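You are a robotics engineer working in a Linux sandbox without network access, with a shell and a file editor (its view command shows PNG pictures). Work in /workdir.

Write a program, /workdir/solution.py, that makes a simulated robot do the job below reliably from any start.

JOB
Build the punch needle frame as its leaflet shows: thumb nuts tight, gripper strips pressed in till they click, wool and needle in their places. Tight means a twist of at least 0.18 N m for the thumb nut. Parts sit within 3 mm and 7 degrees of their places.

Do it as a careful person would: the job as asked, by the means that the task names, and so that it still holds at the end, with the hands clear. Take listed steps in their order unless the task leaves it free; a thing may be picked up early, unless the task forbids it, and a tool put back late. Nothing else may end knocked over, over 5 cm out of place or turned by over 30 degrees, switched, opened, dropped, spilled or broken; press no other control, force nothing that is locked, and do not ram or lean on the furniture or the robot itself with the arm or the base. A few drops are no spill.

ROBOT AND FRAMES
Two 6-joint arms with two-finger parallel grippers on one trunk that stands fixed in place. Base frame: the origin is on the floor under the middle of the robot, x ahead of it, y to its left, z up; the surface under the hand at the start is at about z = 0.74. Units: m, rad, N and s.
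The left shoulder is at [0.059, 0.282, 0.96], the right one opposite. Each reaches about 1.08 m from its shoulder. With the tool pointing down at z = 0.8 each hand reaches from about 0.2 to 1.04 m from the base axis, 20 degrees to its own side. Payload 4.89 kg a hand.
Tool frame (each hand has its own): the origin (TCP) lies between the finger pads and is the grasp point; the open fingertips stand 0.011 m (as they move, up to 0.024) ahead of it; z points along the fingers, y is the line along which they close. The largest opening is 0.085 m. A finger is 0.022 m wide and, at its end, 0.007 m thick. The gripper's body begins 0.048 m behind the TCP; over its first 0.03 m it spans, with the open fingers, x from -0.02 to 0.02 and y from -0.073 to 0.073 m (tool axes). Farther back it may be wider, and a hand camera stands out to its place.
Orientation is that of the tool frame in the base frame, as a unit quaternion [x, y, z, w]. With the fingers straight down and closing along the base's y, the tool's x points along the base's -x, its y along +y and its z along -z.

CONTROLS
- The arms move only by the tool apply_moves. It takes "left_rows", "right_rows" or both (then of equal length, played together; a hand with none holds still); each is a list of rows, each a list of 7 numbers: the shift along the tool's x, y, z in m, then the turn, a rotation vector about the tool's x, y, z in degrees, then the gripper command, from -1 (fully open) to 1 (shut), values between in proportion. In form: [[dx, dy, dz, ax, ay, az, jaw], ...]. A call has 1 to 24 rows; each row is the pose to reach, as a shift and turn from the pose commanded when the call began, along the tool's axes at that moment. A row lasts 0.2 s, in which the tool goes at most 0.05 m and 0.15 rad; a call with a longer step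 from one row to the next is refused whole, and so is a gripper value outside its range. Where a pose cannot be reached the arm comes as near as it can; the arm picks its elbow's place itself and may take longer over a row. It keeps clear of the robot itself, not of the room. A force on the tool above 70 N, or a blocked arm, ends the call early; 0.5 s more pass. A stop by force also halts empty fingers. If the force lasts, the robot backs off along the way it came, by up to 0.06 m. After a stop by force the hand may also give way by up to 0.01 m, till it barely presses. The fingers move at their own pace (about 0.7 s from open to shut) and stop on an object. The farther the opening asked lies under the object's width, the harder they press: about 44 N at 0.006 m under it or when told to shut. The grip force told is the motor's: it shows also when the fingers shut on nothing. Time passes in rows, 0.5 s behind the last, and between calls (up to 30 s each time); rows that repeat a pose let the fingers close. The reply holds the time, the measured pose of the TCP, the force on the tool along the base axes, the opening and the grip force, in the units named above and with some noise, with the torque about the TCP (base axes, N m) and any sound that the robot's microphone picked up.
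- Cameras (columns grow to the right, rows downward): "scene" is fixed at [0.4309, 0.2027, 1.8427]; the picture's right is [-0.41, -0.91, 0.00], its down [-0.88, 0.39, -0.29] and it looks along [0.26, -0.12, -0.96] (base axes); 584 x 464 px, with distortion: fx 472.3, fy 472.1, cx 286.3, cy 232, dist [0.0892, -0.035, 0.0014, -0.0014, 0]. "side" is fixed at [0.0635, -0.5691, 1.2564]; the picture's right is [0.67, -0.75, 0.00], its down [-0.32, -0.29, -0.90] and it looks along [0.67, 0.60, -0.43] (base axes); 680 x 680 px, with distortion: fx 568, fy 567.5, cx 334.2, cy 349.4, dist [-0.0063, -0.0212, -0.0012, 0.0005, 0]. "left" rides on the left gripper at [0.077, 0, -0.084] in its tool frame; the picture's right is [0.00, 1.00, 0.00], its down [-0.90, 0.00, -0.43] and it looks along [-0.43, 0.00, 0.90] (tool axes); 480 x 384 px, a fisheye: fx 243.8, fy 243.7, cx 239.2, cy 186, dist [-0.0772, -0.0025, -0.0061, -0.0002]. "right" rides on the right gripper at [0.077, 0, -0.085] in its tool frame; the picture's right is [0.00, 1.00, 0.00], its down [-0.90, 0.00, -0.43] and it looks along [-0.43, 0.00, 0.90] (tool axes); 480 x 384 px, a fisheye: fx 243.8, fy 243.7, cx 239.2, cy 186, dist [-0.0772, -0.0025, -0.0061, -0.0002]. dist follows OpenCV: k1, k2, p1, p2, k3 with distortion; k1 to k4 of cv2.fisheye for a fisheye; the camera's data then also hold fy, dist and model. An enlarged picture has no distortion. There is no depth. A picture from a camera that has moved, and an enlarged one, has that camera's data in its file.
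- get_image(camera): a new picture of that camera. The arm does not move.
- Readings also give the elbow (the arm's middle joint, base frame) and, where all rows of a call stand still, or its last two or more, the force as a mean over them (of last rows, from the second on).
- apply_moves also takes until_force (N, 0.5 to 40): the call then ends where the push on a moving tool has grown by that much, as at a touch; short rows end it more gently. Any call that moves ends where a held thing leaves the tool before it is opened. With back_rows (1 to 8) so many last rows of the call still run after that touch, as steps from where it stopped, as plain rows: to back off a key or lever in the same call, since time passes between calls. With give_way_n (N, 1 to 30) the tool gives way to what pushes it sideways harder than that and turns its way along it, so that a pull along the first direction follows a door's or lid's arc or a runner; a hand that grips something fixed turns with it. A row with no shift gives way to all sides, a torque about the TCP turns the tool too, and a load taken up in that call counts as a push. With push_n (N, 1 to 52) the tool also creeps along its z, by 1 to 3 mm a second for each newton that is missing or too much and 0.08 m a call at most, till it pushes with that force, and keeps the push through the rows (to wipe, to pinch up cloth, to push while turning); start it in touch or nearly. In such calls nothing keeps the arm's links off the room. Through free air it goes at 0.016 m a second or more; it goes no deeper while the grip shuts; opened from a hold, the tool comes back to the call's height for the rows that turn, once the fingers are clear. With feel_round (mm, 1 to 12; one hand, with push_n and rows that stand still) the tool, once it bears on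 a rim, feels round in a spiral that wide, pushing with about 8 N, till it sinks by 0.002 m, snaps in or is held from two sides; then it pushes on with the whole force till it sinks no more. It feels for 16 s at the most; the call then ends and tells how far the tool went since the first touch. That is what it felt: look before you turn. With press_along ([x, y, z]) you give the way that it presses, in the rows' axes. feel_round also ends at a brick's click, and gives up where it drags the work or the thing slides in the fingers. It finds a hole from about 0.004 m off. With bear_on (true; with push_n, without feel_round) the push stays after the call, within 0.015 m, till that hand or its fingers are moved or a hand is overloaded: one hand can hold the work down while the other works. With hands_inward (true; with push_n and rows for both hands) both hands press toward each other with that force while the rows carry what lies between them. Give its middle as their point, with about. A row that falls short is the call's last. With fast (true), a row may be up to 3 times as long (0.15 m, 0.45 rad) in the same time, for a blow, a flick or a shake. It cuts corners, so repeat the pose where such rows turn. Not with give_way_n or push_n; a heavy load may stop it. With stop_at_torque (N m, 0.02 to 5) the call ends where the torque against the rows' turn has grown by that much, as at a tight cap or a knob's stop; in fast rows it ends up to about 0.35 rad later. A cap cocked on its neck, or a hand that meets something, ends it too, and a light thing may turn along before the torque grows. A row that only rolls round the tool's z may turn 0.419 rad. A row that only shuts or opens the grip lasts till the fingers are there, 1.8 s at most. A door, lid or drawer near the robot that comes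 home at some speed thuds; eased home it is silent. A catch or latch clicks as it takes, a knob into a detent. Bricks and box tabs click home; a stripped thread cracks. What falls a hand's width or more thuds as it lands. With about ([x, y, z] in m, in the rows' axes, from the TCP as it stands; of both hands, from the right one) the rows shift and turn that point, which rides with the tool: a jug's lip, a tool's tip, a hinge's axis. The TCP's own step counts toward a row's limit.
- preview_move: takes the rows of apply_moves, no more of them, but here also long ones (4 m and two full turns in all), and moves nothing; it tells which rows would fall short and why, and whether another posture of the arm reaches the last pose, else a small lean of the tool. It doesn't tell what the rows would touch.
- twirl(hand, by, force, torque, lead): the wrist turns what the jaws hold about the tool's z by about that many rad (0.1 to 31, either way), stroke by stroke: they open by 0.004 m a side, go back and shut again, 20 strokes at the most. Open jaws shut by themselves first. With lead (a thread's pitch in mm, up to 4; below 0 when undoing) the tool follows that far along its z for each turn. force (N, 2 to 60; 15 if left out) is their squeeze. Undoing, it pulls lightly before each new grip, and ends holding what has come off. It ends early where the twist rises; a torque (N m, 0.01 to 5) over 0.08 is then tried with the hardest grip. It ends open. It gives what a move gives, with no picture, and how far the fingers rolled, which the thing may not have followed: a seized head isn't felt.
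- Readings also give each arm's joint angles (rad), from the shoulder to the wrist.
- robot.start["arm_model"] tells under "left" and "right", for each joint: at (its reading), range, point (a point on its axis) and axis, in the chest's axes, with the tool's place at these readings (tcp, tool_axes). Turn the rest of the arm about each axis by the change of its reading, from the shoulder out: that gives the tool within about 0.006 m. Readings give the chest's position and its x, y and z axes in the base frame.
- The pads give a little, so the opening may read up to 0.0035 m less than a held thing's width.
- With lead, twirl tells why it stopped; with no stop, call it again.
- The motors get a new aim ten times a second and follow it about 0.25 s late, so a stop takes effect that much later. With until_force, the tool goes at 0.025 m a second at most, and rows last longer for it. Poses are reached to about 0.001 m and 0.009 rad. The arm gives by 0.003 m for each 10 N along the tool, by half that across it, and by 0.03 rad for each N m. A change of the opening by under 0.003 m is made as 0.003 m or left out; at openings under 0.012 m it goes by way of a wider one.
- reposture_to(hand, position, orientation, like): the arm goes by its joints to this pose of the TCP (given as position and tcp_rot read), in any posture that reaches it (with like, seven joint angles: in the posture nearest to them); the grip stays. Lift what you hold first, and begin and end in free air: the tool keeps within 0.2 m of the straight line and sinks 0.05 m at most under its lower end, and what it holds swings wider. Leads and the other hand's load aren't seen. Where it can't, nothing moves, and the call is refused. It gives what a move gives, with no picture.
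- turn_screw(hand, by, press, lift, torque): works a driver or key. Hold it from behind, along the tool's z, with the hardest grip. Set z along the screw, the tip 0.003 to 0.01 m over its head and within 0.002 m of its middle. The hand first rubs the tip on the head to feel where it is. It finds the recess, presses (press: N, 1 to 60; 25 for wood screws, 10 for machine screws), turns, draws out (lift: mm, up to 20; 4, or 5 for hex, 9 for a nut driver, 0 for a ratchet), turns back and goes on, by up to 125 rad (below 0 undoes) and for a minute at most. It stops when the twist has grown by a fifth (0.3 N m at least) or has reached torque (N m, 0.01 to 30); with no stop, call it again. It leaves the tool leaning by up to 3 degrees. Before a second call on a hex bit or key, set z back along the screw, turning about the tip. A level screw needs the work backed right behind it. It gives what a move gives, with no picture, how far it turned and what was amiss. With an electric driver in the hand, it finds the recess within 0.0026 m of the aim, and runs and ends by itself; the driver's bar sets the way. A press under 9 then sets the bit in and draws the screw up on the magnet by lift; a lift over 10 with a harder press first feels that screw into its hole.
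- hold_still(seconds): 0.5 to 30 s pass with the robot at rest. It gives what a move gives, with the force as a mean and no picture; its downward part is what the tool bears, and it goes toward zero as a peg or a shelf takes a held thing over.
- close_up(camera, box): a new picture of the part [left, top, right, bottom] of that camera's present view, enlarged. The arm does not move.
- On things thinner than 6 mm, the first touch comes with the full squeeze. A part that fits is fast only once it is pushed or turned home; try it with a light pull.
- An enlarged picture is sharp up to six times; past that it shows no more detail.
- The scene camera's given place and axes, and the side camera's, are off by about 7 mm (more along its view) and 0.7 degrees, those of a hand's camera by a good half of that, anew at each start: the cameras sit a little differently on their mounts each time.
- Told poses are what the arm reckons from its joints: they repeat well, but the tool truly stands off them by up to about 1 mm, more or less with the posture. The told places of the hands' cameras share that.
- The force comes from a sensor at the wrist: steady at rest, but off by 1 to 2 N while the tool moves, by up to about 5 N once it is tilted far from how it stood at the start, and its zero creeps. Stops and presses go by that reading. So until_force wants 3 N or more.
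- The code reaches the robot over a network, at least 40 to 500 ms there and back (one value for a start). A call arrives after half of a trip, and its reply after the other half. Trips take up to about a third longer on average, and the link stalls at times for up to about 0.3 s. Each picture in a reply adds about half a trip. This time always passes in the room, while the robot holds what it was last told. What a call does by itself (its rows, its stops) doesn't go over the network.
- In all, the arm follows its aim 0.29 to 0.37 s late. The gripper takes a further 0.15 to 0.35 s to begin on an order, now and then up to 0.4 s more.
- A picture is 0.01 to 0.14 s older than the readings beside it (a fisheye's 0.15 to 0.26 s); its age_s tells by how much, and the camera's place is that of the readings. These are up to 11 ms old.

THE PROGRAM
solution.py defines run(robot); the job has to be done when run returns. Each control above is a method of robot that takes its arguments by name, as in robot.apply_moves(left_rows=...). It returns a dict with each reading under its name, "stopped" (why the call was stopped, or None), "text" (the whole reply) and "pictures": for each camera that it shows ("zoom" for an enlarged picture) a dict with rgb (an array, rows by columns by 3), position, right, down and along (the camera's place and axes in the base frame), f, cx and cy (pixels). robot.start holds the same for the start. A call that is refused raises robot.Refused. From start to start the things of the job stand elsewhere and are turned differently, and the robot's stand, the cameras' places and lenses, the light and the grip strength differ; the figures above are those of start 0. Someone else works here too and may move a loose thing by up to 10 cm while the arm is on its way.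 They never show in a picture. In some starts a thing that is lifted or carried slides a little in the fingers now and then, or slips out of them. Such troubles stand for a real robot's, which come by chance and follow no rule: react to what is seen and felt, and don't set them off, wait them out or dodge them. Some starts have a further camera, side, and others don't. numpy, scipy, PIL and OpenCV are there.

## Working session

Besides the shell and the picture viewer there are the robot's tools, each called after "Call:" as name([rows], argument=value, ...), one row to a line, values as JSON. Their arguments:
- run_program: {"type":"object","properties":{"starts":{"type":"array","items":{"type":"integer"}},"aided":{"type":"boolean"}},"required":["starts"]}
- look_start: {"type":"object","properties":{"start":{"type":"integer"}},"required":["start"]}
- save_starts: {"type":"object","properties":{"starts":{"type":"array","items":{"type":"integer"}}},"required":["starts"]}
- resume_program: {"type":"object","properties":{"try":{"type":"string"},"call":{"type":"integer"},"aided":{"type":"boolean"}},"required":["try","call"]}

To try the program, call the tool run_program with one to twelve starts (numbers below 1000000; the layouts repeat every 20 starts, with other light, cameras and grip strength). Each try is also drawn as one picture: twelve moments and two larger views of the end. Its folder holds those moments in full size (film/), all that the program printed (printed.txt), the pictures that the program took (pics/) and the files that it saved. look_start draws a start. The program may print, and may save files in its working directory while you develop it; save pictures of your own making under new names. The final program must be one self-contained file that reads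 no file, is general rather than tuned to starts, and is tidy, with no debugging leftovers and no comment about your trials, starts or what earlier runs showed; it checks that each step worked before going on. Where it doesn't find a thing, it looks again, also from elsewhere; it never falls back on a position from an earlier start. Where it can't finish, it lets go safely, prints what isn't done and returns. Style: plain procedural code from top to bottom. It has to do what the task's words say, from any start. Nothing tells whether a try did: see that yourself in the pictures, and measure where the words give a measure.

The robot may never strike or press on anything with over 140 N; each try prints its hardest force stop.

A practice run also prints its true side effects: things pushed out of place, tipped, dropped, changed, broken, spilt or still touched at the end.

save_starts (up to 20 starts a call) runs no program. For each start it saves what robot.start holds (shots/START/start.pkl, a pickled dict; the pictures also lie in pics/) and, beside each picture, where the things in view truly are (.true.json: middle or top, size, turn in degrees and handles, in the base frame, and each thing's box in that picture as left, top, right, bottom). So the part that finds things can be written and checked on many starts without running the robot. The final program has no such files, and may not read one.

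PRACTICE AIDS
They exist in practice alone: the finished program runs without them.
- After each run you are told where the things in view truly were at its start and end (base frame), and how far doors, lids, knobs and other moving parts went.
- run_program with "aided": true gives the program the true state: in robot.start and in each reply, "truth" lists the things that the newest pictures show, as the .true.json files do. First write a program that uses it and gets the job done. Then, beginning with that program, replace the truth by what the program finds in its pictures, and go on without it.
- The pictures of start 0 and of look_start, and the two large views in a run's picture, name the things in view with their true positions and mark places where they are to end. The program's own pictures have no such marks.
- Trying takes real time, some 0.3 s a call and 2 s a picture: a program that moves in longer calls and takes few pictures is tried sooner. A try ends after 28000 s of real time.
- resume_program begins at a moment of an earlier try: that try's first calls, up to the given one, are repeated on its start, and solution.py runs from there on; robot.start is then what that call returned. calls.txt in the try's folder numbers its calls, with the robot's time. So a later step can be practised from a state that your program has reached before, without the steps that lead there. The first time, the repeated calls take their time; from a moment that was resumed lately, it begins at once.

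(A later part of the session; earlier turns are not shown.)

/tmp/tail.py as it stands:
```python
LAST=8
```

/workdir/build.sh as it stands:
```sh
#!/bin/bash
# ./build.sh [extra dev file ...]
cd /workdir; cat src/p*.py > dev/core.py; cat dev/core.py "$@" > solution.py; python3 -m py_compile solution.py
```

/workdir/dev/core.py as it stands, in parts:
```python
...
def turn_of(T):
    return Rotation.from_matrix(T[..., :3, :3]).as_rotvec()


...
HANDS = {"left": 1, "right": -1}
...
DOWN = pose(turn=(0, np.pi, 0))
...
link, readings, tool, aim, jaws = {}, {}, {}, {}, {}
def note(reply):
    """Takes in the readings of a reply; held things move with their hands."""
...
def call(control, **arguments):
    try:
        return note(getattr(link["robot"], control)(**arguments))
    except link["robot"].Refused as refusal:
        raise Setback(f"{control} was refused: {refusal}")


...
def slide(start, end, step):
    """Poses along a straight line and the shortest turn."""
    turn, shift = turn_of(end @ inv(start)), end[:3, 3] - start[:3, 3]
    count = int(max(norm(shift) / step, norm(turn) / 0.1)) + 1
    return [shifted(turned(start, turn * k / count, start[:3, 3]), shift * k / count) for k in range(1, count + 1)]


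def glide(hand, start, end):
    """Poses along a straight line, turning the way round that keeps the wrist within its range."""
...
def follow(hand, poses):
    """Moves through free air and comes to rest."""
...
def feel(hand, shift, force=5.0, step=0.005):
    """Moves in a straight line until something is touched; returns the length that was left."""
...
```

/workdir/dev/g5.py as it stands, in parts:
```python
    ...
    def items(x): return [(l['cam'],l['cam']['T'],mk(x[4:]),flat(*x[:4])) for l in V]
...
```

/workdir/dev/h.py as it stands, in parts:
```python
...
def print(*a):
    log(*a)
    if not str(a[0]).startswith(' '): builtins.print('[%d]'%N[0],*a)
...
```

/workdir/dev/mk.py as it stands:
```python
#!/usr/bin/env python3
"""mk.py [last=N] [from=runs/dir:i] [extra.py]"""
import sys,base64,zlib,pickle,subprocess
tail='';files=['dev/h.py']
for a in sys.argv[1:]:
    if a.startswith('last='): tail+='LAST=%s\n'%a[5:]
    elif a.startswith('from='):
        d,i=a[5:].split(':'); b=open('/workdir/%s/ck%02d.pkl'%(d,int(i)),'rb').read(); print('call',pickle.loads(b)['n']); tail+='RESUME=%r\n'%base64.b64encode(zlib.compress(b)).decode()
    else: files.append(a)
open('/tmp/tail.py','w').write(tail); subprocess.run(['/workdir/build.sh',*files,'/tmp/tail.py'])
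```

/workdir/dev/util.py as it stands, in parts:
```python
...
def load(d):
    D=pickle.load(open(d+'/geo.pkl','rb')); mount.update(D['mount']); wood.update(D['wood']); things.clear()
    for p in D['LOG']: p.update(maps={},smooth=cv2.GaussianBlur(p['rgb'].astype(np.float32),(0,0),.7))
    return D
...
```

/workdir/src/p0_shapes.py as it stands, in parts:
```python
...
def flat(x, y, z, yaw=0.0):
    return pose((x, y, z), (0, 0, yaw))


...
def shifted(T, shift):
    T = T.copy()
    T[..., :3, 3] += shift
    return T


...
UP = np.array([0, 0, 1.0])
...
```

```bash
cd /workdir && cat src/p3_plan.py src/p4_job.py
```

```text
# ---------------------------------------------------------------- planning

# Where a part may be held: the point (mm), the axis across which the fingers close, the width there,
# and how far the fingertips may reach past the point.
RAIL_HOLDS = [((x, 0, 10), 1, 30, (7, 3, -1)) for x in (0, -35, 35, -65, 65)]
RAIL_HOLDS += [((x, 0, 10), 2, 20, (10, 4)) for x in (0, -35, 35)]
STRIP_HOLDS = [((x, 0, 7), axis, width, (4, 1, -2)) for x in (0, -16, 16, -32, 32) for axis, width in ((1, 12), (2, 14))]
HOLDS = {
    "leg": [((0, 0, z), 1, 26, (14, 8, 2)) for z in (80, 55, 32)],
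    "spindle": [((0, 0, z), 1, 10, (12, 2, -2)) for z in (70, 45, 14)],
    "needle": [((0, 0, 100), 1, 20, (18,)), ((0, 0, 72), 1, 21, (8, 2)), ((0, 0, 42), 1, 20.5, (8, 2))],
    "wool": [((0, 0, 23), 1, 54, (12, 6))],
    "nut": [((0, 0, 8), 1, 27, (5, 2, -1))],
    "long rail": RAIL_HOLDS, "short rail": RAIL_HOLDS, "long strip": STRIP_HOLDS, "short strip": STRIP_HOLDS,
}
# How deep each part goes onto or into its place.
DEPTHS = {"leg": 0.018, "spindle": 0.015, "needle": 0.033, "wool": 0.07, "nut": 0.014,
          "long rail": 0.034, "short rail": 0.024, "long strip": 0.008, "short strip": 0.008}


def grasps_of(name, known={}):
    """The tool poses in a part's frame that hold it, with their widths and what speaks against each."""
    if name not in known:
        kind, found = KINDS[name], []
        pad = grid(np.linspace(-0.01, 0.01, 6), [0], np.linspace(-0.029, -0.001, 15))
        for (point, axis, width, bites), tilt, flip in itertools.product(HOLDS[name], np.arange(24), (0, np.pi)):
            point, width = np.array(point) / 1000, width / 1000
            at = pose(point, ((axis - 1) * np.pi / 2, 0, 0)) @ DOWN @ pose(turn=(0, tilt * np.pi / 12, 0))
            for bite in bites:
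                tips = at @ flat(0, 0, bite / 1000, flip)
                grasp = tips @ pose((0, 0, -fingertip(width)))
                cover = (distances(kind["own"], put(tips, pad)).min(0) < 0).mean()
                if cover > 0.06 and clearance(kind["own"], grasp, gripper_balls(width + 0.006), 0.002) >= 0.002:
                    lever = norm(np.cross(point - kind["middle"], UP))
                    found.append((grasp, width, 0.6 * (1 - min(cover / 0.35, 1)) + 6 * lever + 2 * abs(point[2] - HOLDS[name][0][0][2] / 1000)))
        known[name] = [np.array(column) for column in zip(*found)]
    return known[name]


def twins(thing, T):
    """The poses in which the thing is the same as at T."""
    folds = thing["kind"]["folds"]
    return [T @ flat(0, 0, 0, 2 * np.pi * k / folds) for k in range(folds)]


def rate_grasps(hand, thing, T, lift, grasps=None):
    """For each grasp, with the thing at T or a twin of it: the least cost (inf if the hand cannot
    come there and rise by lift), with that twin and the opening to come and go with."""
    poses, widths, _ = grasps or grasps_of(thing["name"])
    costs, choices = np.full(len(poses), np.inf), [None] * len(poses)
    room = obstacles(thing)
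    around, with_it = (near(packed, T[:3, 3], 0.3) for packed in (room, obstacles(thing, [(thing["kind"]["solids"], T)])))
    for twin in twins(thing, T):
        tools = twin @ poses
        spare, roll, _, joints = posture(hand, tools)
        spare = np.minimum(spare, posture(hand, shifted(tools, lift * UP))[0])
        lean = np.arccos(np.clip(-tools[:, 2, 2], -1, 1))
        ease = lean + 0.04 * roll ** 2 + 25 * np.maximum(0.012 - spare, 0)
        for k in np.flatnonzero((spare > 0) & (lean < 1.1) & (ease < costs)):
            if arm_clearance(room, joints[k:k + 1])[0] < 0.01:
                continue
            shut = clearance(around, tools[k], gripper_balls(widths[k]), 0.003)
            for slack in (0.006, 0.003) if shut > 0.001 else ():
                balls, gap = gripper_balls(widths[k] + 2 * slack), shut
                for height in (0, 0.015, 0.04, 0.07):
                    if gap > 0.001:
                        gap = clearance(with_it, shifted(tools[k], min(height, lift) * UP), balls, gap)
                cost = ease[k] + 300 * (0.003 - gap) + 40 * (0.006 - slack)
                if gap > 0.001 and cost < costs[k]:
                    costs[k], choices[k] = cost, (twin, widths[k] + 2 * slack)
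                if gap >= shut:
                    break
    return costs, choices


def meeting(giver, first, second):
    """A pose for a part in the air at which both hands can hold it with those grasps, or None."""
    between = unit(second[:3, 2] - first[:3, 2]) * HANDS[giver]
    onto_y = pose(turn=unit(np.cross(between, [0, 1, 1e-6])) * np.arccos(np.clip(between[1], -1, 1)))
    centre, packed = named("base")[0]["pose"][:3, 3], obstacles()
    options = []
    for height, yaw, spin in itertools.product((0.9, 0.96, 1.02), (0, -0.4, 0.4), np.arange(18) * np.pi / 9):
        T = flat(0, 0, 0, yaw) @ pose(turn=(0, spin, 0)) @ onto_y
        T = shifted(T, [centre[0] - 0.16, 0.05, height] - put(T, (first + second)[:3, 3] / 2))
        options.append((abs(yaw) + 10 * height + (T @ first)[2, 2] + (T @ second)[2, 2], T))
    for _, T in sorted(options, key=lambda pair: pair[0]):
        for hand, grasp in ((giver, first), (OTHER[giver], second)):
            tools = np.array([T @ grasp, T @ grasp @ pose((0, 0, -0.07))])
            spare, _, _, joints = posture(hand, tools)
            if (spare.min() < 0.01 or tools[0, 2, 2] > 0.05 or arm_clearance(packed, joints).min() < 0.02
                    or clearance(packed, tools[0], gripper_balls(0.04), 0.02) < 0.02):
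                break
        else:
            return T
    return None


def can_share(first, first_width, second, second_width):
    """Whether a second hand can come in, hold on and let the first one go."""
    if first[:3, 2] @ second[:3, 2] > 0.26:
        return False
    blocks = pack([(gripper(first_width + extra), first) for extra in (0, 0.012)])
    return all(clearance(blocks, second @ pose((0, 0, -back)), gripper_balls(second_width + extra), 0.004) >= 0.004
               for back, extra in ((0, 0), (0, 0.012), (0.02, 0.012), (0.04, 0.012)))


def route(thing, goal, depth, passing=False, picks=None):
    """The cheapest way to take a thing to the goal, in one hand or passing it to the other; or None."""
    poses, widths, flaws = grasps_of(thing["name"])
    picks = picks or {hand: rate_grasps(hand, thing, thing["pose"], 0.05) for hand in HANDS}
    puts = {hand: rate_grasps(hand, thing, goal, depth + 0.025)[0] + flaws for hand in HANDS}
    options = []
    for hand, (costs, _) in picks.items():
        if passing:
            totals = (costs + flaws)[:, None] + puts[OTHER[hand]] + 1 + 1.5 * np.abs(poses[:, :3, 2] @ poses[:, :3, 2].T)
        else:
            totals = np.where(np.eye(len(costs)), costs + puts[hand], np.inf)
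        options += [(totals[i, j], hand, i, j) for i, j in zip(*np.nonzero(totals < np.inf))]
    for cost, hand, i, j in sorted(options)[:4000]:
        if not passing or (can_share(poses[i], widths[i], poses[j], widths[j]) and meeting(hand, poses[i], poses[j]) is not None):
            twin, opening = picks[hand][1][i]
            return dict(cost=cost, hand=hand, twin=twin, opening=opening, grasp=poses[i], width=widths[i],
                        second=(poses[j], widths[j]) if passing else None, goal=goal, depth=depth)
    return None


def resting_places(thing):
    """Poses, with their depths, where a thing can be put down for a while; mid-table ones first."""
    kind, base, packed = thing["kind"], named("base")[0], obstacles(thing)
    if thing["name"] == "leg":
        for x, y in CORNERS:
            T = base["pose"] @ flat(x / 1000, y / 1000, -0.018)
            if not any(norm((leg["pose"] - T)[:2, 3]) < 0.02 for leg in named("leg")):
                yield T, DEPTHS["leg"]
    rest = kind["rests"][1 if thing["name"] in ("leg", "spindle", "needle") else 0]
    places = []
    for holder in named(*FIXTURES):
        slab = holder["kind"]["solids"][0]
        for x, y, yaw in grid(*[np.arange(-3, 4) * half / 3.5 for half in slab[3:5]], (0, np.pi / 2)):
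            T = holder["pose"] @ flat(x, y, slab[2] + slab[5], yaw) @ rest
            if (np.abs(put(inv(holder["pose"]) @ T, kind["hull"])[:, :2]) < slab[3:5] - 0.014).all():
                places.append(T)
    balls = np.c_[kind["hull"], 0 * kind["hull"][:, 0]]
    for T in sorted(places, key=lambda T: norm(T[:2, 3] - [0.55, 0.03])):
        if clearance(packed, shifted(T, 0.02 * UP), balls, 0.018) >= 0.018 and all(
                clearance(pack([(t["kind"]["solids"], t["pose"])]), T, balls, 0.018) >= 0.018
                for t in things if t is not thing and t["name"] not in FIXTURES):
            yield T, 0.0


def plan(thing, goal):
    """The next carry that gets a thing to the goal: straight there, by way of a resting place
    that both hands reach, or from hand to hand. None if there is no way."""
    picks = {hand: rate_grasps(hand, thing, thing["pose"], 0.05) for hand in HANDS}
    if all(costs.min() == np.inf for costs, _ in picks.values()):
        return None
    depth = DEPTHS[thing["name"]]
    ways = [route(thing, goal, depth, picks=picks)]
    for passing in (False, True):
        if passing and not any(ways):
            ways.append(route(thing, goal, depth, True, picks))
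        for place, place_depth in itertools.islice(resting_places(thing), 4):
            if any(way and way["cost"] < 1.6 for way in ways) or (passing and any(ways)):
                break
            first = route(thing, place, place_depth, passing, picks)
            before, thing["pose"] = thing["pose"], place
            then = first and route(thing, goal, depth)
            thing["pose"] = before
            if then:
                ways.append(dict(first, cost=first["cost"] + then["cost"] + 0.6))
    return min(filter(None, ways), key=lambda way: way["cost"], default=None)


# ---------------------------------------------------------------- handling

def close_on(hand, thing, grasp, width):
    """Shuts the fingers on a thing and checks that they hold it."""
    squeeze = 0.003 if thing["name"] == "wool" else 0.007
    opening = set_jaws(hand, width - squeeze)
    if not width - 0.0055 < opening < width + 0.004 or readings[hand + "_grip_force"] < 3:
        set_jaws(hand, width + 0.012)
        raise Setback(f"the fingers missed the {thing['name']}")
    thing.update(hand=hand, grip=inv(grasp), width=width, seat=None)


def check_grip(hand, thing):
    """Measures how a thing sits in the hand, which it may have slid in."""
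    if not holds(hand, thing):
        raise Setback(f"the {thing['name']} has slipped out")
    pads = tool[hand] @ pose((0, 0, 0.012))
    hull = put(thing["pose"], thing["kind"]["hull"])
    picture = snap(hand, hull[norm(hull - pads[:3, 3], axis=1) < 0.11], 0.012)
    before, trials = thing["pose"], []
    for x, z, turn in sorted(grid((0, -1, 1), (0, -1, 1, 2), (0, -1, 1)).tolist(), key=norm):
        thing["pose"] = pads @ pose((0.007 * x, 0, 0.006 * z), (0, 0.15 * turn, 0)) @ inv(pads) @ before
        score = refit([picture], thing, (0.003, 0.001, 0.001, 0.004, 0.02, 0.01), 0.003, pads)
        trials.append((score - 0.03 * norm([x, z, turn]), thing["pose"]))
        if trials[0][0] > SURE:
            break
    score, thing["pose"] = max(trials, key=lambda pair: pair[0])
    if score < 0.35:
        thing["pose"] = before
        raise Setback(f"the {thing['name']} does not show in the hand")
    thing["grip"] = inv(tool[hand]) @ thing["pose"]


def pick(thing, way):
    """Takes a last look, comes down over the thing by feel, grips and lifts it."""
    hand, grasp = way["hand"], way["grasp"]
    thing["pose"] = thing["origin"] = way["twin"]
    set_jaws(hand, way["opening"])
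    travel(hand, viewpoint(hand, middle_of(thing), 0.19 + 0.3 * thing["kind"]["size"], thing["pose"] @ grasp))
    if refit([picture_of(hand, thing)], thing, (0.003, 0.003, 0.0007, 0.002, 0.002, 0.02 * (thing["kind"]["folds"] < 5) + 1e-4), 0.003) < GOOD:
        forget(thing)
        raise Setback(f"the {thing['name']} has been moved")
    target = thing["pose"] @ grasp
    travel(hand, shifted(target, 0.045 * UP))
    trim(hand, shifted(target, 0.045 * UP))
    if feel(hand, -0.045 * UP) > 0.002:
        raise Setback(f"the fingers met something on their way to the {thing['name']}")
    close_on(hand, thing, grasp, way["width"])
    follow(hand, slide(aim[hand], shifted(aim[hand], 0.05 * UP), 0.008))
    check_grip(hand, thing)


def trim(hand, target, about=None):
    """Takes out what the arm has missed of a target pose, caring most for the point about."""
    about = target[:3, 3] if about is None else about
    for turning in (True, False):
        turn = turn_of(target @ inv(tool[hand]))
        turn *= turning and norm(turn) > 0.004
        missed = about - put(tool[hand] @ inv(target), about)
        if norm(missed) > 0.0002 or turn.any():
            follow(hand, [shifted(turned(aim[hand], turn, about), missed)])


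def let_go(hand, opening, away):
    thing = held_by(hand)
    if thing:
        thing["hand"] = None
    set_jaws(hand, opening)
    follow(hand, slide(aim[hand], shifted(aim[hand], away), 0.012))


def pass_over(giver, thing, grasp, width):
    """Passes a thing to the other hand, which takes it with that grasp."""
    taker, first, first_width = OTHER[giver], inv(thing["grip"]), thing["width"]
    T = meeting(giver, first, grasp)
    if T is None:
        raise Setback("the hands cannot meet")
    travel(giver, T @ first)
    check_grip(giver, thing)
    set_jaws(taker, width + 0.012)
    target = thing["pose"] @ grasp
    travel(taker, target @ pose((0, 0, -0.06)), alone=False)
    trim(taker, target @ pose((0, 0, -0.06)))
    try:
        if feel(taker, 0.06 * target[:3, 2]) > 0.002:
            raise Setback("the hands met too early")
        close_on(taker, thing, grasp, width)
    except Setback:
        follow(taker, slide(aim[taker], aim[taker] @ pose((0, 0, -0.06)), 0.012))
        raise
    let_go(giver, first_width + 0.012, -0.06 * aim[giver][:3, 2])
    park(giver)
    check_grip(taker, thing)


def move_base(base, T):
    """Takes the base to be at T, with all that sits on it."""
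    base["pose"] = T
    for thing in things:
        if thing["seat"] is not None:
            thing["pose"] = T @ thing["seat"]


def check_base(hand, picture):
    """Measures the base anew; if it is not where it was, looks for it from farther off."""
    base = named("base")[0]
    before = base["pose"]
    if refit([picture], base, (0.002, 0.002, 0.001, 0.001, 0.001, 0.01), 0.003) > GOOD:
        return move_base(base, base["pose"])
    base["pose"], others = before, things[:]
    picture = look(hand, before[:3, 3], 0.45, 0.28)
    things[:] = [t for t in things if t is not base and t["seat"] is None]
    seen = spot([(picture, before[:3, 3], 0.13)], "base", 1)
    things[:] = others
    if seen:
        move_base(base, seen[0]["pose"])
    raise Setback("the base has moved")


HOSTS = {"long rail": ["leg"], "short rail": ["leg"], "nut": ["leg"], "wool": ["spindle"],
         "long strip": ["long rail"], "short strip": ["short rail"]}
ANCHORS = {"leg": [(0, 0, 0.126)], "spindle": [(0, 0, 0.085)],
           "long rail": [(-0.07, 0, 0.02), (0.07, 0, 0.02)], "short rail": [(-0.04, 0, 0.02), (0.04, 0, 0.02)]}


def hosts_of(name, ideal):
    """The mounted parts that a part at this place of the base goes onto."""
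    return [t for t in named(*HOSTS.get(name, ())) if t["seat"] is not None
            and (np.abs((inv(ideal) @ t["ideal"])[:2, 3]) < [KINDS[name]["size"] / 2, 0.015]).all()]


def goal_of(name, ideal):
    """Where a part belongs: its place on the base, following the parts that it goes onto."""
    hosts = hosts_of(name, ideal)
    if hosts:
        planned, found = (np.vstack([put(t[key], ANCHORS[t["name"]]) for t in hosts]) for key in ("ideal", "seat"))
        (ax, ay, _), (bx, by, _) = planned[-1] - planned[0], found[-1] - found[0]
        turn = np.arctan2(ax * by - ay * bx, ax * bx + ay * by) * UP
        ideal = shifted(turned(ideal, turn, planned.mean(0)), (found - planned).mean(0) * [1, 1, 0])
    return named("base")[0]["pose"] @ ideal


def take_aim(hand, thing, ideal):
    """From above a place on the base: measures the base, the parts there and the held thing."""
    base = named("base")[0]
    around = put(base["pose"] @ ideal, grid((-0.1, 0.1), (-0.1, 0.1), [0]))
    picture = snap(hand, around, 0)
    check_base(hand, picture)
    for host in hosts_of(thing["name"], ideal):
        before = host["pose"]
        if refit([picture], host, (0.0005, 0.0005, 0.0003, 0.002, 0.002, 0.005), 0.0015) > GOOD:
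            host["seat"] = inv(base["pose"]) @ host["pose"]
        else:
            host["pose"] = before
    check_grip(hand, thing)
    return goal_of(thing["name"], ideal)


def lower(hand, thing, goal, depth):
    """Lowers a held thing into or onto the goal by feel; returns the opening to let go with."""
    base = named("base")[0]
    actual = ([inv(thing["grip"])], [thing["width"]], None)
    costs, choices = rate_grasps(hand, thing, goal, depth + 0.02, [np.array(column) for column in actual])
    if costs[0] == np.inf:
        raise Setback(f"the {thing['name']} cannot be put there as it is held")
    goal, opening = choices[0]
    on_base = depth > 0 and norm((goal - base["pose"])[:2, 3]) < 0.21
    ideal = inv(base["pose"]) @ goal
    if on_base and thing.get("ideal") is not None:
        ideal = min(twins(thing, thing["ideal"]), key=lambda T: apart(T, ideal)[1])
    for attempt in range(4):
        travel(hand, shifted(goal, (depth + 0.02) * UP) @ inv(thing["grip"]))
        if on_base:
            goal = take_aim(hand, thing, ideal)
        entry = shifted(goal, (depth + 0.004) * UP) @ inv(thing["grip"])
        follow(hand, slide(aim[hand], entry, 0.008))
        trim(hand, entry, goal[:3, 3])
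        feel(hand, -(depth + 0.008) * UP)
        short = (thing["pose"] - goal)[2, 3]
        print("   lower", thing["name"], "short", round(short * 1000, 1))
        if short < 0.0025 or "strip" in thing["name"] and short < depth - 0.002 or thing["name"] == "nut":
            return opening
        press(hand, 15, 1, feel_round=3)
        short = (thing["pose"] - goal)[2, 3]
        print("   felt round", round(short * 1000, 1))
        if short < 0.0025:
            return opening
        follow(hand, slide(aim[hand], shifted(aim[hand], (depth + 0.02 - short) * UP), 0.008))
    raise Setback(f"the {thing['name']} does not go in")


def misplacement(thing, ideal):
    """How far a thing is from its place on the base: metres and radians."""
    place = named("base")[0]["pose"] @ ideal
    askew = min(apart(thing["pose"], twin)[1] for twin in twins(thing, place))
    if thing["kind"]["folds"] > 4:
        askew = np.arccos(np.clip(thing["pose"][2, 2], -1, 1))
    return norm(middle_of(thing) - put(place, thing["kind"]["middle"])), askew


def confirm(hand, thing, ideal):
    """Looks whether a part that was let go sits in its place, and if so counts it as mounted."""
    base = named("base")[0]
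    travel(hand, viewpoint(hand, middle_of(thing), 0.2 + 0.3 * thing["kind"]["size"], aim[hand]))
    picture = picture_of(hand, thing, 0.07)
    check_base(hand, picture)
    score = refit([picture], thing, (0.002, 0.002, 0.0007, 0.01, 0.01, 0.02), 0.003)
    off, askew = misplacement(thing, ideal)
    print("   confirm", round(float(score), 2), round(off * 1000, 1), round(np.degrees(askew), 1))
    if score < GOOD or off > 0.0028 or askew > 0.1:
        raise Setback(f"the {thing['name']} does not sit in its place")
    thing["seat"] = inv(base["pose"]) @ thing["pose"]
    thing["ideal"] = min(twins(thing, ideal), key=lambda T: apart(T, thing["seat"])[1])


def carry(thing, way):
    """Carries a thing as planned and lowers it; returns the hand and the opening to let go with."""
    pick(thing, way)
    if way["second"]:
        pass_over(way["hand"], thing, *way["second"])
    hand = thing["hand"]
    return hand, lower(hand, thing, way["goal"], way["depth"])


def holds(hand, thing):
    return readings[hand + "_opening"] > thing["width"] - 0.0055 and readings[hand + "_grip_force"] > 3


def free_hands():
    """Puts down what a hand still holds, and notes what it has lost."""
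    call("hold_still", seconds=0.5)
    for hand in HANDS:
        thing = held_by(hand)
        if not thing:
            continue
        thing["ideal"] = None
        for place, depth in itertools.islice(itertools.chain([(thing["origin"], 0.025)], resting_places(thing)), 12):
            if holds(hand, thing) and thing["hand"]:
                try:
                    let_go(hand, lower(hand, thing, place, depth), 0.04 * UP)
                except Setback:
                    continue
        if thing["hand"]:
            if holds(hand, thing):
                feel(hand, (TABLE - middle_of(thing)[2]) * UP)
            forget(thing)
            let_go(hand, thing["width"] + 0.012, 0.03 * UP)


def tighten(hand, nut):
    call("twirl", hand=hand, by=12, force=15, torque=0.25, lead=1.0)
    aim[hand] = tool[hand]


def click_in(hand, strip):
    pass


# ---------------------------------------------------------------- the job

STEPS = [("spindle", [flat(0.135, 0.06, -0.015)]),
         ("leg", [flat(x, y, -0.018) for x in (-0.147, 0.083) for y in (0.085, -0.085)]),
         ("long rail", [flat(-0.032, y, 0.074) for y in (0.085, -0.085)]),
         ("short rail", [flat(x, 0, 0.074, np.pi / 2) for x in (0.083, -0.147)]),
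         ("nut", [flat(x, y, 0.094) for x in (-0.147, 0.083) for y in (0.085, -0.085)]),
         ("long strip", [flat(-0.032, y, 0.086) for y in (0.085, -0.085)]),
         ("short strip", [flat(x, 0, 0.086, np.pi / 2) for x in (-0.147, 0.083)]),
         ("wool", [flat(0.135, 0.06, 0)]),
         ("needle", [flat(0.135, -0.06, -0.011)])]


def advance(name, ideal):
    """Brings one such part a step nearer to its place on the base; True once it is there."""
    goal = goal_of(name, ideal)
    loose = [t for t in named(name) if t["seat"] is None]
    if loose:
        thing = min(loose, key=lambda t: (-t.get("moves", 0), norm(middle_of(t)[:2] - goal[:2, 3])))
        examine(thing)
    else:
        thing = hunt(name, last_seen.get(name, goal[:3, 3]))
    way = thing and plan(thing, goal)
    if not way:
        raise Setback(f"there is no way to take a {name}")
    arrives = way["goal"] is goal
    thing.update(ideal=ideal if arrives else None, moves=1)
    hand, opening = carry(thing, way)
    if arrives and name == "nut":
        tighten(hand, thing)
    let_go(hand, opening, 0.04 * UP)
    if arrives:
        if "strip" in name:
            click_in(hand, thing)
        confirm(hand, thing, ideal)
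    return arrives


def mount_part(name, ideal):
    for _ in range(3):
        try:
            if advance(name, ideal):
                return
        except Setback as setback:
            print(f"Setback: {setback}.")
            free_hands()
    raise Setback(f"a {name} could not be mounted")


def prepare(robot):
    link.update(robot=robot, cameras=robot.start["pictures"])
    note(robot.start)
    for hand in HANDS:
        aim[hand], jaws[hand] = tool[hand], readings[hand + "_opening"]
    for hand in HANDS:
        park(hand)
        set_jaws(hand, 0.02)
    survey(find_base())


def run(robot):
    prepare(robot)
```

```bash
cd /workdir && cut -c1-330 runs/009_start27/log.txt | head -90; ls runs/009_start27; head -5 runs/009_start27/calls.txt; tail -3 runs/009_start27/calls.txt
```

```text
[2]      . apply_moves left {} p [ 379.9  559.9 1099.9] F [0.4, -0.3, 0.5] M [0.07, 0.08, 0.0] w 20.1 g 0  left_mean force: [0.17, -0.33, 0.33] / right_mean force: [0.0, 0.18, 0.1]
[4]      . apply_moves right {} p [ 380.1 -559.5 1100. ] F [-0.3, 0.3, -0.2] M [-0.05, -0.04, -0.01] w 20.4 g 0  left_mean force: [0.06, -0.1, 0.3] / right_mean force: [-0.18, 0.35, 0.11]
[30] left [ 5.6 -1.1 -1.7] [0.1 5.9 2.3]
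[30] right [-5.6 -2.5 -2.6] [ 1.  -0.4  2.8]
[30] survey [('base', 0.99), ('wide tray', 0.97), ('narrow tray', 0.83), ('wide tray', 1.0), ('wool', 0.86), ('nut', 0.88), ('nut', 0.86), ('nut', 0.86), ('nut', 0.86), ('long strip', 0.92), ('long strip', 0.89), ('short strip', 0.7), ('long rail', 0.99), ('long rail', 0.87), ('short rail', 0.96), ('short rail', 0.93)]
[30] CHECKPOINT 0 77s
[30] == 0 spindle
[35]     refit examine spindle 0.93 d [ 0.3  0.6 -1.2] [-0.2  0.7  0. ] at [ 711.  -193.6  748.3] []
[35]     refit examine spindle 0.93 d [ 0.  0. -0.] [-0.   0.1  0. ] at [ 711.  -193.6  748.3] []
[35]   plan spindle left   cost 0.09 lean 0 open 22 grasp [-0.   0.  57.2] 3s
[36]      . apply_moves left {} p [ 380.1  559.8 1099.7] F [-0.2, -0.2, 0.3] M [0.03, -0.05, -0.01] w 23.1 g 0  left_mean force: [-0.26, -0.41, 0.4] / right_mean force: [-0.08, 0.11, -0.5]
[39]      . apply_moves left {} p [ 708.5 -201.9  920.6] F [-0.3, 0.3, -0.1] M [-0.02, -0.01, -0.01] w 23.1 g 0  left_mean force: [-0.29, 0.25, -0.1] / right_mean force: [0.16, 0.33, -0.3]
[40]     refit pick spindle 0.96 d [ 0.3 -0.5  0. ] [ 0.2 -0.2 -0. ] at [ 711.4 -194.   748.3] 
[42]     trim [-0.2 -0.2  0. ] [-1.9  1.2  1.7] -> [-0.1 -0.2  0.1] [-1.9  1.2  1.7]
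[43]      . apply_moves left {'until_force': 5.0} p [ 711.  -194.4  805.5] F [-0.2, -0.5, 0.1] M [0.06, -0.02, 0.01] w 23.1 g 0  
[44]      . apply_moves left {} p [ 711.  -194.4  805.6] F [-0.1, -0.6, 0.4] M [0.08, -0.02, 0.0] w 10.0 g 29  left_mean force: [-0.27, -0.5, 0.26] / right_mean force: [0.19, 0.24, -0.35]
[44]     closed w 10.0 g 29 [-0.1, -0.6, 0.4]
[46]     refit check_grip spindle 0.81 d [0.5 0.4 0.2] [-0.3 -5.2 -0. ] at [ 711.6 -193.9  798.3] 
[48]     refit check_base base 0.99 d [0.1 0.1 0.2] [-0.  -0.   1.9] at [630.3 114.  764.5] 
[49]     refit check_grip spindle 0.94 d [-1.2 -0.2 -0.2] [-0.1 -2.  -0. ] at [688.9 -22.  784.7] 
[52]     trim [-0.5  0.2 -0.2] [ 0.7  0.9 -4. ] -> [ 0.4 -0.9  0.5] [0.7 0.9 4.3]
[53]      . apply_moves left {'until_force': 5.0} p [688.5 -21.9 802.7] F [0.6, -0.7, 0.7] M [0.09, -0.06, 0.03] w 10.0 g 29  
[53]    lower spindle short -4.1
[54]      . apply_moves left {} p [688.5 -21.9 802.7] F [-0.1, -0.6, 0.3] M [0.09, -0.03, 0.03] w 21.6 g 0  left_mean force: [0.15, -0.46, 0.26] / right_mean force: [0.04, 0.37, -0.1]
[57]     refit check_base base 0.99 d [-0.   0.5 -0. ] [ 0.  -0.   0.6] at [630.2 114.5 764.5] 
[57]     refit confirm spindle 0.88 d [ 0.   0.8 -0. ] [-1.3  0.5 -0. ] at [689.2 -21.2 745.4] 
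[57]    confirm 0.88 4.1 0.1
[57] Setback: the spindle does not sit in its place.
[58]      . hold_still right {'seconds': 0.5} p [ 379.7 -559.9 1099.5] F [0.0, 0.2, 0.1] M [-0.02, 0.02, 0.0] w 20.4 g 0  left_mean force: [-0.44, -0.48, -0.26] / right_mean force: [0.01, 0.41, -0.09]
[63]     refit examine spindle 0.90 d [ 0.2 -0.1 -1.5] [ 5.6  5.7 -0. ] at [689.1 -21.1 744. ] []
[63]     refit examine spindle 0.90 d [-0.  0. -0.] [-0.   0.2  0. ] at [689.1 -21.1 744. ] []
[63]   plan spindle left   cost 0.08 lean 0 open 22 grasp [-0.   0.  71.2] 3s
[64]      . apply_moves left {} p [ 379.9  560.  1099.7] F [-0.3, -0.5, 0.7] M [0.08, -0.05, 0.01] w 21.6 g 0  left_mean force: [-0.22, -0.63, 0.37] / right_mean force: [-0.06, 0.18, -0.28]
[67]     refit pick spindle 0.90 d [ 0.1 -0.3  0.2] [-0.1  0.3 -0. ] at [689.5 -21.6 744.2] 
[70]     trim [-0.3  0.6 -0.4] [-1.3  2.2  3.9] -> [0.6 0.1 0.6] [-3.4 -5.5 -6.3]
[71]      . apply_moves left {'until_force': 5.0} p [690.2 -21.5 816. ] F [-0.8, -0.2, 0.2] M [0.05, -0.11, 0.02] w 21.6 g 0  
[72]      . apply_moves left {} p [690.  -21.7 816. ] F [-1.4, -1.6, 0.1] M [-0.02, -0.1, 0.03] w 9.5 g 24  left_mean force: [-1.27, -1.46, 0.03] / right_mean force: [0.22, 0.46, -0.38]
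[72]     closed w 9.5 g 24 [-1.4, -1.6, 0.1]
[74]     refit check_grip spindle 0.98 d [0.3 0.8 0. ] [-0.5 -0.8 -0. ] at [690.4 -21.  794.6] 
[76]     refit check_base base 0.99 d [ 0.2 -0.2  0.1] [-0.  -0.   0.7] at [630.5 114.3 764.6] 
[77]     refit check_grip spindle 0.93 d [-0.3 -0.3 -0.1] [ 0.3  2.2 -0. ] at [688.3 -21.3 784.6] 
[80]     trim [-0.3 -0.2 -0. ] [-3.   2.2 -3.3] -> [ 0.2 -0.2 -0.1] [-2.6 -4.1  5. ]
[81]      . apply_moves left {'until_force': 5.0} p [688.7 -21.7 816.5] F [-0.2, 0.5, 0.4] M [-0.05, -0.05, -0.01] w 9.5 g 24  
[81]    lower spindle short -4.2
[82]      . apply_moves left {} p [688.7 -21.7 816.5] F [-0.4, -0.7, 0.6] M [0.1, -0.08, 0.02] w 21.6 g 0  left_mean force: [-0.39, -0.59, 0.61] / right_mean force: [0.22, 0.59, -0.41]
[85]     refit check_base base 0.99 d [-0.4 -0.2  0. ] [-0. -0.  0.] at [630.  114.1 764.6] 
[85]     refit confirm spindle 0.88 d [-0.4  0.1 -0. ] [-1.7  0.6 -0. ] at [688.8 -21.4 745.4] 
[85]    confirm 0.88 4.3 0.3
[85] Setback: the spindle does not sit in its place.
[86]      . hold_still right {'seconds': 0.5} p [ 379.7 -559.5 1099.6] F [0.3, 0.8, -0.4] M [-0.11, 0.04, 0.0] w 20.4 g 0  left_mean force: [-0.56, -0.31, 0.24] / right_mean force: [0.27, 0.52, -0.42]
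[91]     refit examine spindle 0.91 d [ 0.4  0.3 -1. ] [5.1 4.  0. ] at [689.  -20.8 744.4] []
[91]     refit examine spindle 0.91 d [-0.  0. -0.] [0.  0.2 0. ] at [689.  -20.8 744.3] []
[91]   plan spindle left   cost 0.08 lean 0 open 22 grasp [-0.   0.  71.2] 2s
[92]      . apply_moves left {} p [ 379.7  560.1 1099.6] F [-0.1, -0.3, -0.3] M [0.08, -0.03, 0.01] w 21.6 g 0  left_mean force: [0.05, -0.37, -0.31] / right_mean force: [-0.16, 0.33, 0.0]
[95]     refit pick spindle 0.89 d [ 0.1 -0.1  0.1] [ 0.1  0.  -0. ] at [689.2 -20.9 744.4] 
[98]     trim [-0.3 -0.1 -0.6] [ 1.8 -0.5  2. ] -> [-0.4 -0.2 -0.4] [ 1.8 -0.5  2. ]
[99]      . apply_moves left {'until_force': 5.0} p [689.  -21.2 815.6] F [-0.2, -0.8, 0.7] M [0.14, -0.02, 0.02] w 21.6 g 0  
[100]      . apply_moves left {} p [689.  -21.4 815.5] F [-0.3, -1.8, 0.4] M [0.09, -0.01, 0.02] w 9.5 g 23  left_mean force: [-0.3, -1.5, 0.6] / right_mean force: [0.01, 0.19, -0.07]
[100]     closed w 9.5 g 23 [-0.3, -1.8, 0.4]
[102]     refit check_grip spindle 0.99 d [-1.1  0.4  0.1] [ -0.2 -15.6  -0. ] at [690.  -20.8 793.9] 
[104]     refit check_base base 0.99 d [ 0.3  0.4 -0.2] [ 0.  -0.   0.5] at [630.4 114.6 764.4] 
[105]     refit check_grip spindle 0.95 d [ 0.2 -0.  -0. ] [ 0.1 -1.2  0. ] at [688.5 -21.5 784.5] 
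[108]     trim [ 0.1  0.1 -0.1] [-0.  -6.4 -3.9] -> [0.1 0.3 0.1] [-0.1  8.1  6.4]
[109]      . apply_moves left {'until_force': 5.0} p [689.9 -21.2 834. ] F [-0.6, -0.6, -0.4] M [0.12, -0.09, 0.01] w 9.5 g 23 STOP:stopped in row 4 (left hand): the force on the tool changed by as much as was asked; the commanded pose now lies on the row's line, as far along as the tool got stopped in row 4 (left hand): the for
[109]    lower spindle short 13.3
[110]      . apply_moves left {'push_n': 15, 'feel_round': 3} p [689.  -20.3 812.9] F [-4.7, -8.9, 9.3] M [-0.15, 0.21, 0.04] w 10.0 g 23  left_mean force: [-0.93, -1.66, 7.39] / right_mean force: [-0.17, 0.41, -0.17] / the left tool went since the first touch: [-0.0006, 0.0009, -0.0024]
[110]    felt round -7.8
[111]      . apply_moves left {} p [689.2 -20.3 812.8] F [-0.2, -0.6, -0.3] M [0.12, -0.03, 0.0] w 21.6 g 0  left_mean force: [-0.14, -0.86, 0.04] / right_mean force: [-0.26, 0.54, -0.19]
[114]     refit check_base base 0.98 d [-0.4 -0.2 -0. ] [-0.  -0.  -1.5] at [630.  114.4 764.4] 
[114]     refit confirm spindle 0.86 d [-0.5 -1.7  0. ] [ 7.7 -5.3 -0. ] at [688.6 -22.3 741.6] 
[114]    confirm 0.86 7.8 0.2
[114] Setback: the spindle does not sit in its place.
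[115]      . hold_still right {'seconds': 0.5} p [ 379.9 -559.4 1099.6] F [-0.2, 0.6, -0.4] M [-0.09, -0.01, -0.02] w 20.4 g 0  left_mean force: [-0.59, -0.84, -0.53] / right_mean force: [-0.27, 0.61, -0.22]
[115] GAVE UP a spindle could not be mounted
calls.txt
ck00.pkl
film
film.png
log.txt
pics
pics.pkl
printed.txt
solution.py
1 2.5 s apply_moves
2 4.7 s apply_moves
3 8.1 s apply_moves
4 10.3 s apply_moves
5 14.5 s apply_moves
113 277.8 s apply_moves
114 278.1 s close_up
115 279.8 s hold_still
```

View /workdir/start0/pics/000_scene.png

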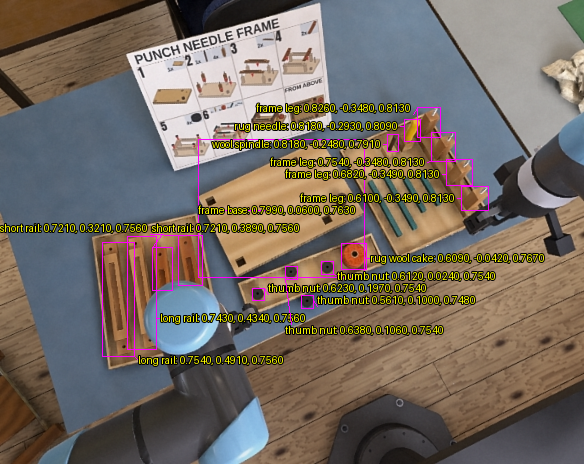

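```bash
cd /workdir && cat > dev/x1.py <<'EOF'
def run(robot):
    link.update(robot=robot, cameras=robot.start["pictures"]); note(robot.start)
    for hand in HANDS: aim[hand], jaws[hand] = tool[hand], readings[hand + "_opening"]
    h='left'; rng=np.random.default_rng(0); R=[]
    def rec(tag):
        R.append((tag,aim[h].copy(),tool[h].copy(),np.array(readings[h+'_joint angles'] if h+'_joint angles' in readings else readings[[k for k in readings if k.startswith(h) and 'joint' in k][0]])))
    for i in range(16):
        T=flat(0.65+rng.uniform(-.1,.1),0.1+rng.uniform(-.1,.1),0.95,rng.uniform(-1,1))@DOWN
        follow(h,glide(h,aim[h],T)); rec('glide')
        T=shifted(T,-0.016*UP); follow(h,slide(aim[h],T,0.008)); rec('down')
        call('hold_still',seconds=0.5); rec('hold')
        if i%2:
            for k in range(3):
                follow(h,[shifted(aim[h],(T-tool[h])[:3,3])]); rec('fix')
        else:
            for k in range(3):
                follow(h,[shifted(aim[h],0.5*(T-tool[h])[:3,3])]); rec('half')
        for k in range(3):
            feel(h,-0.003*UP); rec('feel')
    pickle.dump(R,open('R.pkl','wb'))
EOF
python3 dev/mk.py dev/x1.py
```

```text
(no output)
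```

Call:
run_program(starts=[27])

```text
start 27: the program ran to its end; ended at 220 s after 144 calls; force stops 0; side effects: none; picture: runs/010_start27/film.png
truly, at the start (base frame, m): frame base middle [0.629, 0.114, 0.763], turned -91.0 degrees; frame leg middle [0.501, -0.291, 0.813], turned -91.0 degrees; frame leg middle [0.573, -0.292, 0.813], turned -91.0 degrees; frame leg middle [0.645, -0.293, 0.813], turned -91.0 degrees; frame leg middle [0.717, -0.294, 0.813], turned -91.0 degrees; long rail middle [0.592, 0.565, 0.756], turned 5.0 degrees; long rail middle [0.597, 0.507, 0.756], turned 5.0 degrees; short rail middle [0.602, 0.449, 0.756], turned 5.0 degrees; short rail middle [0.608, 0.392, 0.756], turned 5.0 degrees; wool spindle middle [0.71, -0.193, 0.791], turned -91.0 degrees; rug wool cake middle [0.46, -0.01, 0.767], turned -90.0 degrees; rug needle middle [0.71, -0.238, 0.809], turned -91.0 degrees; thumb nut middle [0.473, 0.235, 0.754], turned 166.0 degrees; thumb nut middle [0.47, 0.179, 0.754], turned 17.0 degrees; thumb nut middle [0.46, 0.129, 0.754], turned -90.0 degrees; thumb nut middle [0.461, 0.054, 0.754], turned -145.0 degrees
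truly, at the end (base frame, m): frame base middle [0.629, 0.114, 0.763], turned -91.0 degrees; frame leg middle [0.501, -0.291, 0.813], turned -91.0 degrees; frame leg middle [0.573, -0.292, 0.813], turned -91.0 degrees; frame leg middle [0.645, -0.293, 0.813], turned -91.0 degrees; frame leg middle [0.717, -0.294, 0.813], turned -91.0 degrees; long rail middle [0.592, 0.565, 0.756], turned 5.0 degrees; long rail middle [0.597, 0.507, 0.756], turned 5.0 degrees; short rail middle [0.602, 0.449, 0.756], turned 5.0 degrees; short rail middle [0.608, 0.392, 0.756], turned 5.0 degrees; wool spindle middle [0.71, -0.193, 0.791], turned -91.0 degrees; rug wool cake middle [0.46, -0.01, 0.767], turned -90.0 degrees; rug needle middle [0.71, -0.238, 0.809], turned -91.0 degrees; thumb nut middle [0.473, 0.235, 0.754], turned 166.0 degrees; thumb nut middle [0.47, 0.179, 0.754], turned 17.0 degrees; thumb nut middle [0.46, 0.129, 0.754], turned -90.0 degrees; thumb nut middle [0.461, 0.054, 0.754], turned -145.0 degrees
```

```bash
cd /workdir && cat > dev/a1.py <<'EOF'
import sys; sys.path.insert(0,'dev')
from core import *
import pickle
np.set_printoptions(precision=1,suppress=True,linewidth=200)
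R=pickle.load(open('runs/010_start27/R.pkl','rb'))
pq=R[0][3]
for i,(tag,a,t,q) in enumerate(R):
    if tag=='down': T=a
    if i<45: print(tag.ljust(5),'vs aim',(t-a)[:3,3]*1e3,turn_of(t@inv(a))*1e3,' vs T',(t-T)[:2,3]*1e3 if tag!='glide' else '', 'dq',(q-pq)*1e3)
    pq=q
E={}
for i,(tag,a,t,q) in enumerate(R):
    if tag=='down': T=a
    if tag!='glide': E.setdefault((i//9%2,i%9,tag),[]).append((t-T)[:2,3]*1e3)
for k,v in sorted(E.items()): print(k,'%.2f'%np.sqrt((np.array(v)**2).sum(1).mean()))
EOF
python3 dev/a1.py
```

```text
glide vs aim [-0.1 -0.1  0.1] [0.9 1.8 0.6]  vs T  dq [0. 0. 0. 0. 0. 0. 0.]
down  vs aim [-0.2 -0.6  0.1] [-0.9  2.7  0.6]  vs T [-0.2 -0.6] dq [ 0. 12.  0. 21. 35. -2.  0.]
hold  vs aim [-0.2 -0.6  0.2] [-0.9  2.7  0.6]  vs T [-0.2 -0.6] dq [0. 0. 0. 0. 0. 0. 0.]
half  vs aim [-0.2  0.6  0.3] [-0.9  2.7  0.6]  vs T [-0.1  0.8] dq [-1. -1.  0.  3.  2.  0.  0.]
half  vs aim [-0.1 -0.3 -0.5] [-0.9  2.7  0.6]  vs T [ 0.  -0.5] dq [ 1.  3.  0. -1.  0.  0.  0.]
half  vs aim [ 0.1 -0.4  0.2] [-0.9  2.7  0.6]  vs T [ 0.2 -0.4] dq [ 0. -2.  0. -2. -2.  0.  0.]
feel  vs aim [-0.  -0.3 -0.1] [-0.9  2.7  0.6]  vs T [ 0.1 -0.3] dq [0. 4. 0. 5. 7. 0. 0.]
feel  vs aim [-0.  -0.5 -0.1] [-0.9  2.7  0.6]  vs T [ 0.1 -0.5] dq [0. 2. 0. 4. 7. 0. 0.]
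feel  vs aim [-0.2 -0.3 -0.1] [-0.9  2.7  0.6]  vs T [-0.1 -0.3] dq [0. 3. 0. 3. 6. 0. 0.]
glide vs aim [-0.6 -0.1 -0.1] [-3.4  2.9 -2.1]  vs T  dq [-111. -382.    0.  492.  111.   -3. 1630.]
down  vs aim [-0.2 -0.2 -0.2] [-3.4  2.9 -2.9]  vs T [-0.2 -0.2] dq [ 0. 21.  0. 23. 40.  0. -1.]
hold  vs aim [-0.2 -0.2 -0.2] [-3.4  2.9 -2.9]  vs T [-0.2 -0.2] dq [ 0. -2.  0.  0.  0.  0.  0.]
fix   vs aim [-0.4 -0.3 -0.4] [-3.4  2.9 -2.9]  vs T [-0.2 -0.2] dq [0. 0. 0. 0. 0. 0. 0.]
fix   vs aim [-0.1  0.2  0.1] [-3.4  2.9 -2.9]  vs T [0.3 0.5] dq [-2.  0.  0. -2. -1.  0. -2.]
fix   vs aim [ 0.2 -0.  -0.1] [-3.4  2.9 -2.9]  vs T [ 0.3 -0.3] dq [2. 2. 0. 0. 1. 0. 2.]
feel  vs aim [ 0.3  0.3 -0.2] [-3.4  2.9 -2.9]  vs T [0.4 0. ] dq [0. 3. 0. 4. 7. 0. 0.]
feel  vs aim [ 0.4  0.2 -0.5] [-3.4  2.9 -2.9]  vs T [ 0.5 -0.1] dq [0. 6. 0. 3. 9. 0. 0.]
feel  vs aim [ 0.2  0.2 -0.4] [-3.4  2.9 -2.9]  vs T [ 0.3 -0.1] dq [0. 3. 0. 6. 9. 0. 0.]
glide vs aim [-0.1  0.3 -0.4] [ 0.2 -4.   0.8]  vs T  dq [ -16.  216.    0. -381. -159.    7. -749.]
down  vs aim [-0.4  0.3 -0.1] [ 0.3 -6.   0.8]  vs T [-0.4  0.3] dq [ 0. 14.  0. 23. 38.  0.  2.]
hold  vs aim [-0.4  0.3 -0.1] [ 0.2 -4.   0.8]  vs T [-0.4  0.3] dq [ 0.  0.  0.  0. -1.  0.  0.]
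half  vs aim [-0.6  0.5 -0.1] [ 0.2 -4.   0.8]  vs T [-0.4  0.3] dq [0. 0. 0. 0. 0. 0. 0.]
half  vs aim [-0.1  0.   0.2] [ 0.2 -4.   0.8]  vs T [ 0.4 -0.3] dq [ 2.  2.  0. -4.  0.  0.  0.]
half  vs aim [ 0.1 -0.1  0.4] [ 0.2 -4.   0.8]  vs T [ 0.4 -0.3] dq [0. 0. 0. 0. 0. 0. 0.]
feel  vs aim [ 0.  -0.2 -0. ] [ 0.2 -4.   0.8]  vs T [ 0.3 -0.4] dq [0. 4. 0. 4. 5. 0. 0.]
feel  vs aim [ 0.  -0.4 -0. ] [ 0.2 -4.   0.8]  vs T [ 0.3 -0.6] dq [0. 1. 0. 5. 7. 0. 0.]
feel  vs aim [ 0.2 -0.1 -0. ] [ 0.2 -4.   0.8]  vs T [ 0.5 -0.3] dq [0. 4. 0. 3. 7. 0. 0.]
glide vs aim [-0.5  0.2 -0.5] [0.2 4.5 2.8]  vs T  dq [  -46.   103.     0.  -233.  -140.    -2. -1126.]
down  vs aim [-0.5  0.3  0.2] [0.2 4.5 4.6]  vs T [-0.5  0.3] dq [ 0. 12.  0. 21. 35.  0.  2.]
hold  vs aim [-0.4  0.3  0.3] [0.2 4.5 4.6]  vs T [-0.4  0.3] dq [0. 0. 0. 0. 0. 0. 0.]
fix   vs aim [ 0.1 -0.1 -0.2] [0.2 4.5 4.6]  vs T [ 0.5 -0.5] dq [ 0.  2.  0. -4.  0.  0.  0.]
fix   vs aim [-0.8  0.4 -0.6] [0.2 4.5 4.6]  vs T [-0.9  0.5] dq [ 0. -4.  0.  7.  2.  0. -2.]
fix   vs aim [-0.4  0.1  0.2] [0.2 4.5 4.6]  vs T [ 0.5 -0.3] dq [ 0.  4.  0. -7. -5.  0.  2.]
feel  vs aim [-0.5  0.2  0. ] [0.2 4.5 4.6]  vs T [ 0.4 -0.2] dq [0. 2. 0. 4. 7. 0. 0.]
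feel  vs aim [-0.5  0.   0. ] [0.2 4.5 4.6]  vs T [ 0.4 -0.4] dq [0. 3. 0. 3. 7. 0. 0.]
feel  vs aim [-0.5  0.1  0.1] [0.2 4.5 4.6]  vs T [ 0.4 -0.3] dq [0. 2. 0. 5. 7. 0. 0.]
glide vs aim [ 0.   0.1 -0.4] [ 3.4  2.9 -1.4]  vs T  dq [ 210.  120.    0. -269. -151.    2. 1656.]
down  vs aim [-0.1  0.3 -0.1] [ 3.4  2.9 -1.4]  vs T [-0.1  0.3] dq [ 0.  9.  0. 25. 35. -2.  0.]
hold  vs aim [-0.1  0.4  0. ] [ 3.4  2.9 -1.4]  vs T [-0.1  0.4] dq [0. 0. 0. 0. 0. 0. 0.]
half  vs aim [-0.1  0.6  0. ] [ 3.4  2.9 -1.4]  vs T [-0.1  0.4] dq [0. 0. 0. 0. 0. 0. 0.]
half  vs aim [-0.2  0.8  0. ] [ 3.4  2.9 -1.4]  vs T [-0.1  0.4] dq [0. 0. 0. 0. 0. 0. 0.]
half  vs aim [-0.2  1.   0. ] [ 3.4  2.9 -1.4]  vs T [-0.1  0.4] dq [0. 0. 0. 0. 0. 0. 0.]
feel  vs aim [-0.5  0.7 -0.1] [ 3.4  2.9 -1.4]  vs T [-0.4  0.1] dq [0. 2. 0. 3. 7. 0. 0.]
feel  vs aim [-0.3  0.7 -0.4] [ 3.4  2.9 -1.4]  vs T [-0.2  0.1] dq [0. 1. 0. 6. 7. 0. 0.]
feel  vs aim [-0.3  0.5 -0.1] [ 3.4  2.9 -1.4]  vs T [-0.2 -0.1] dq [0. 4. 0. 5. 6. 0. 0.]
(0, 1, 'down') 0.46
(0, 2, 'hold') 0.47
(0, 3, 'half') 0.52
(0, 4, 'half') 0.47
(0, 5, 'half') 0.40
(0, 6, 'feel') 0.41
(0, 7, 'feel') 0.43
(0, 8, 'feel') 0.37
(1, 1, 'down') 0.61
(1, 2, 'hold') 0.61
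(1, 3, 'fix') 0.49
(1, 4, 'fix') 0.66
(1, 5, 'fix') 0.58
(1, 6, 'feel') 0.57
(1, 7, 'feel') 0.58
(1, 8, 'feel') 0.56
```

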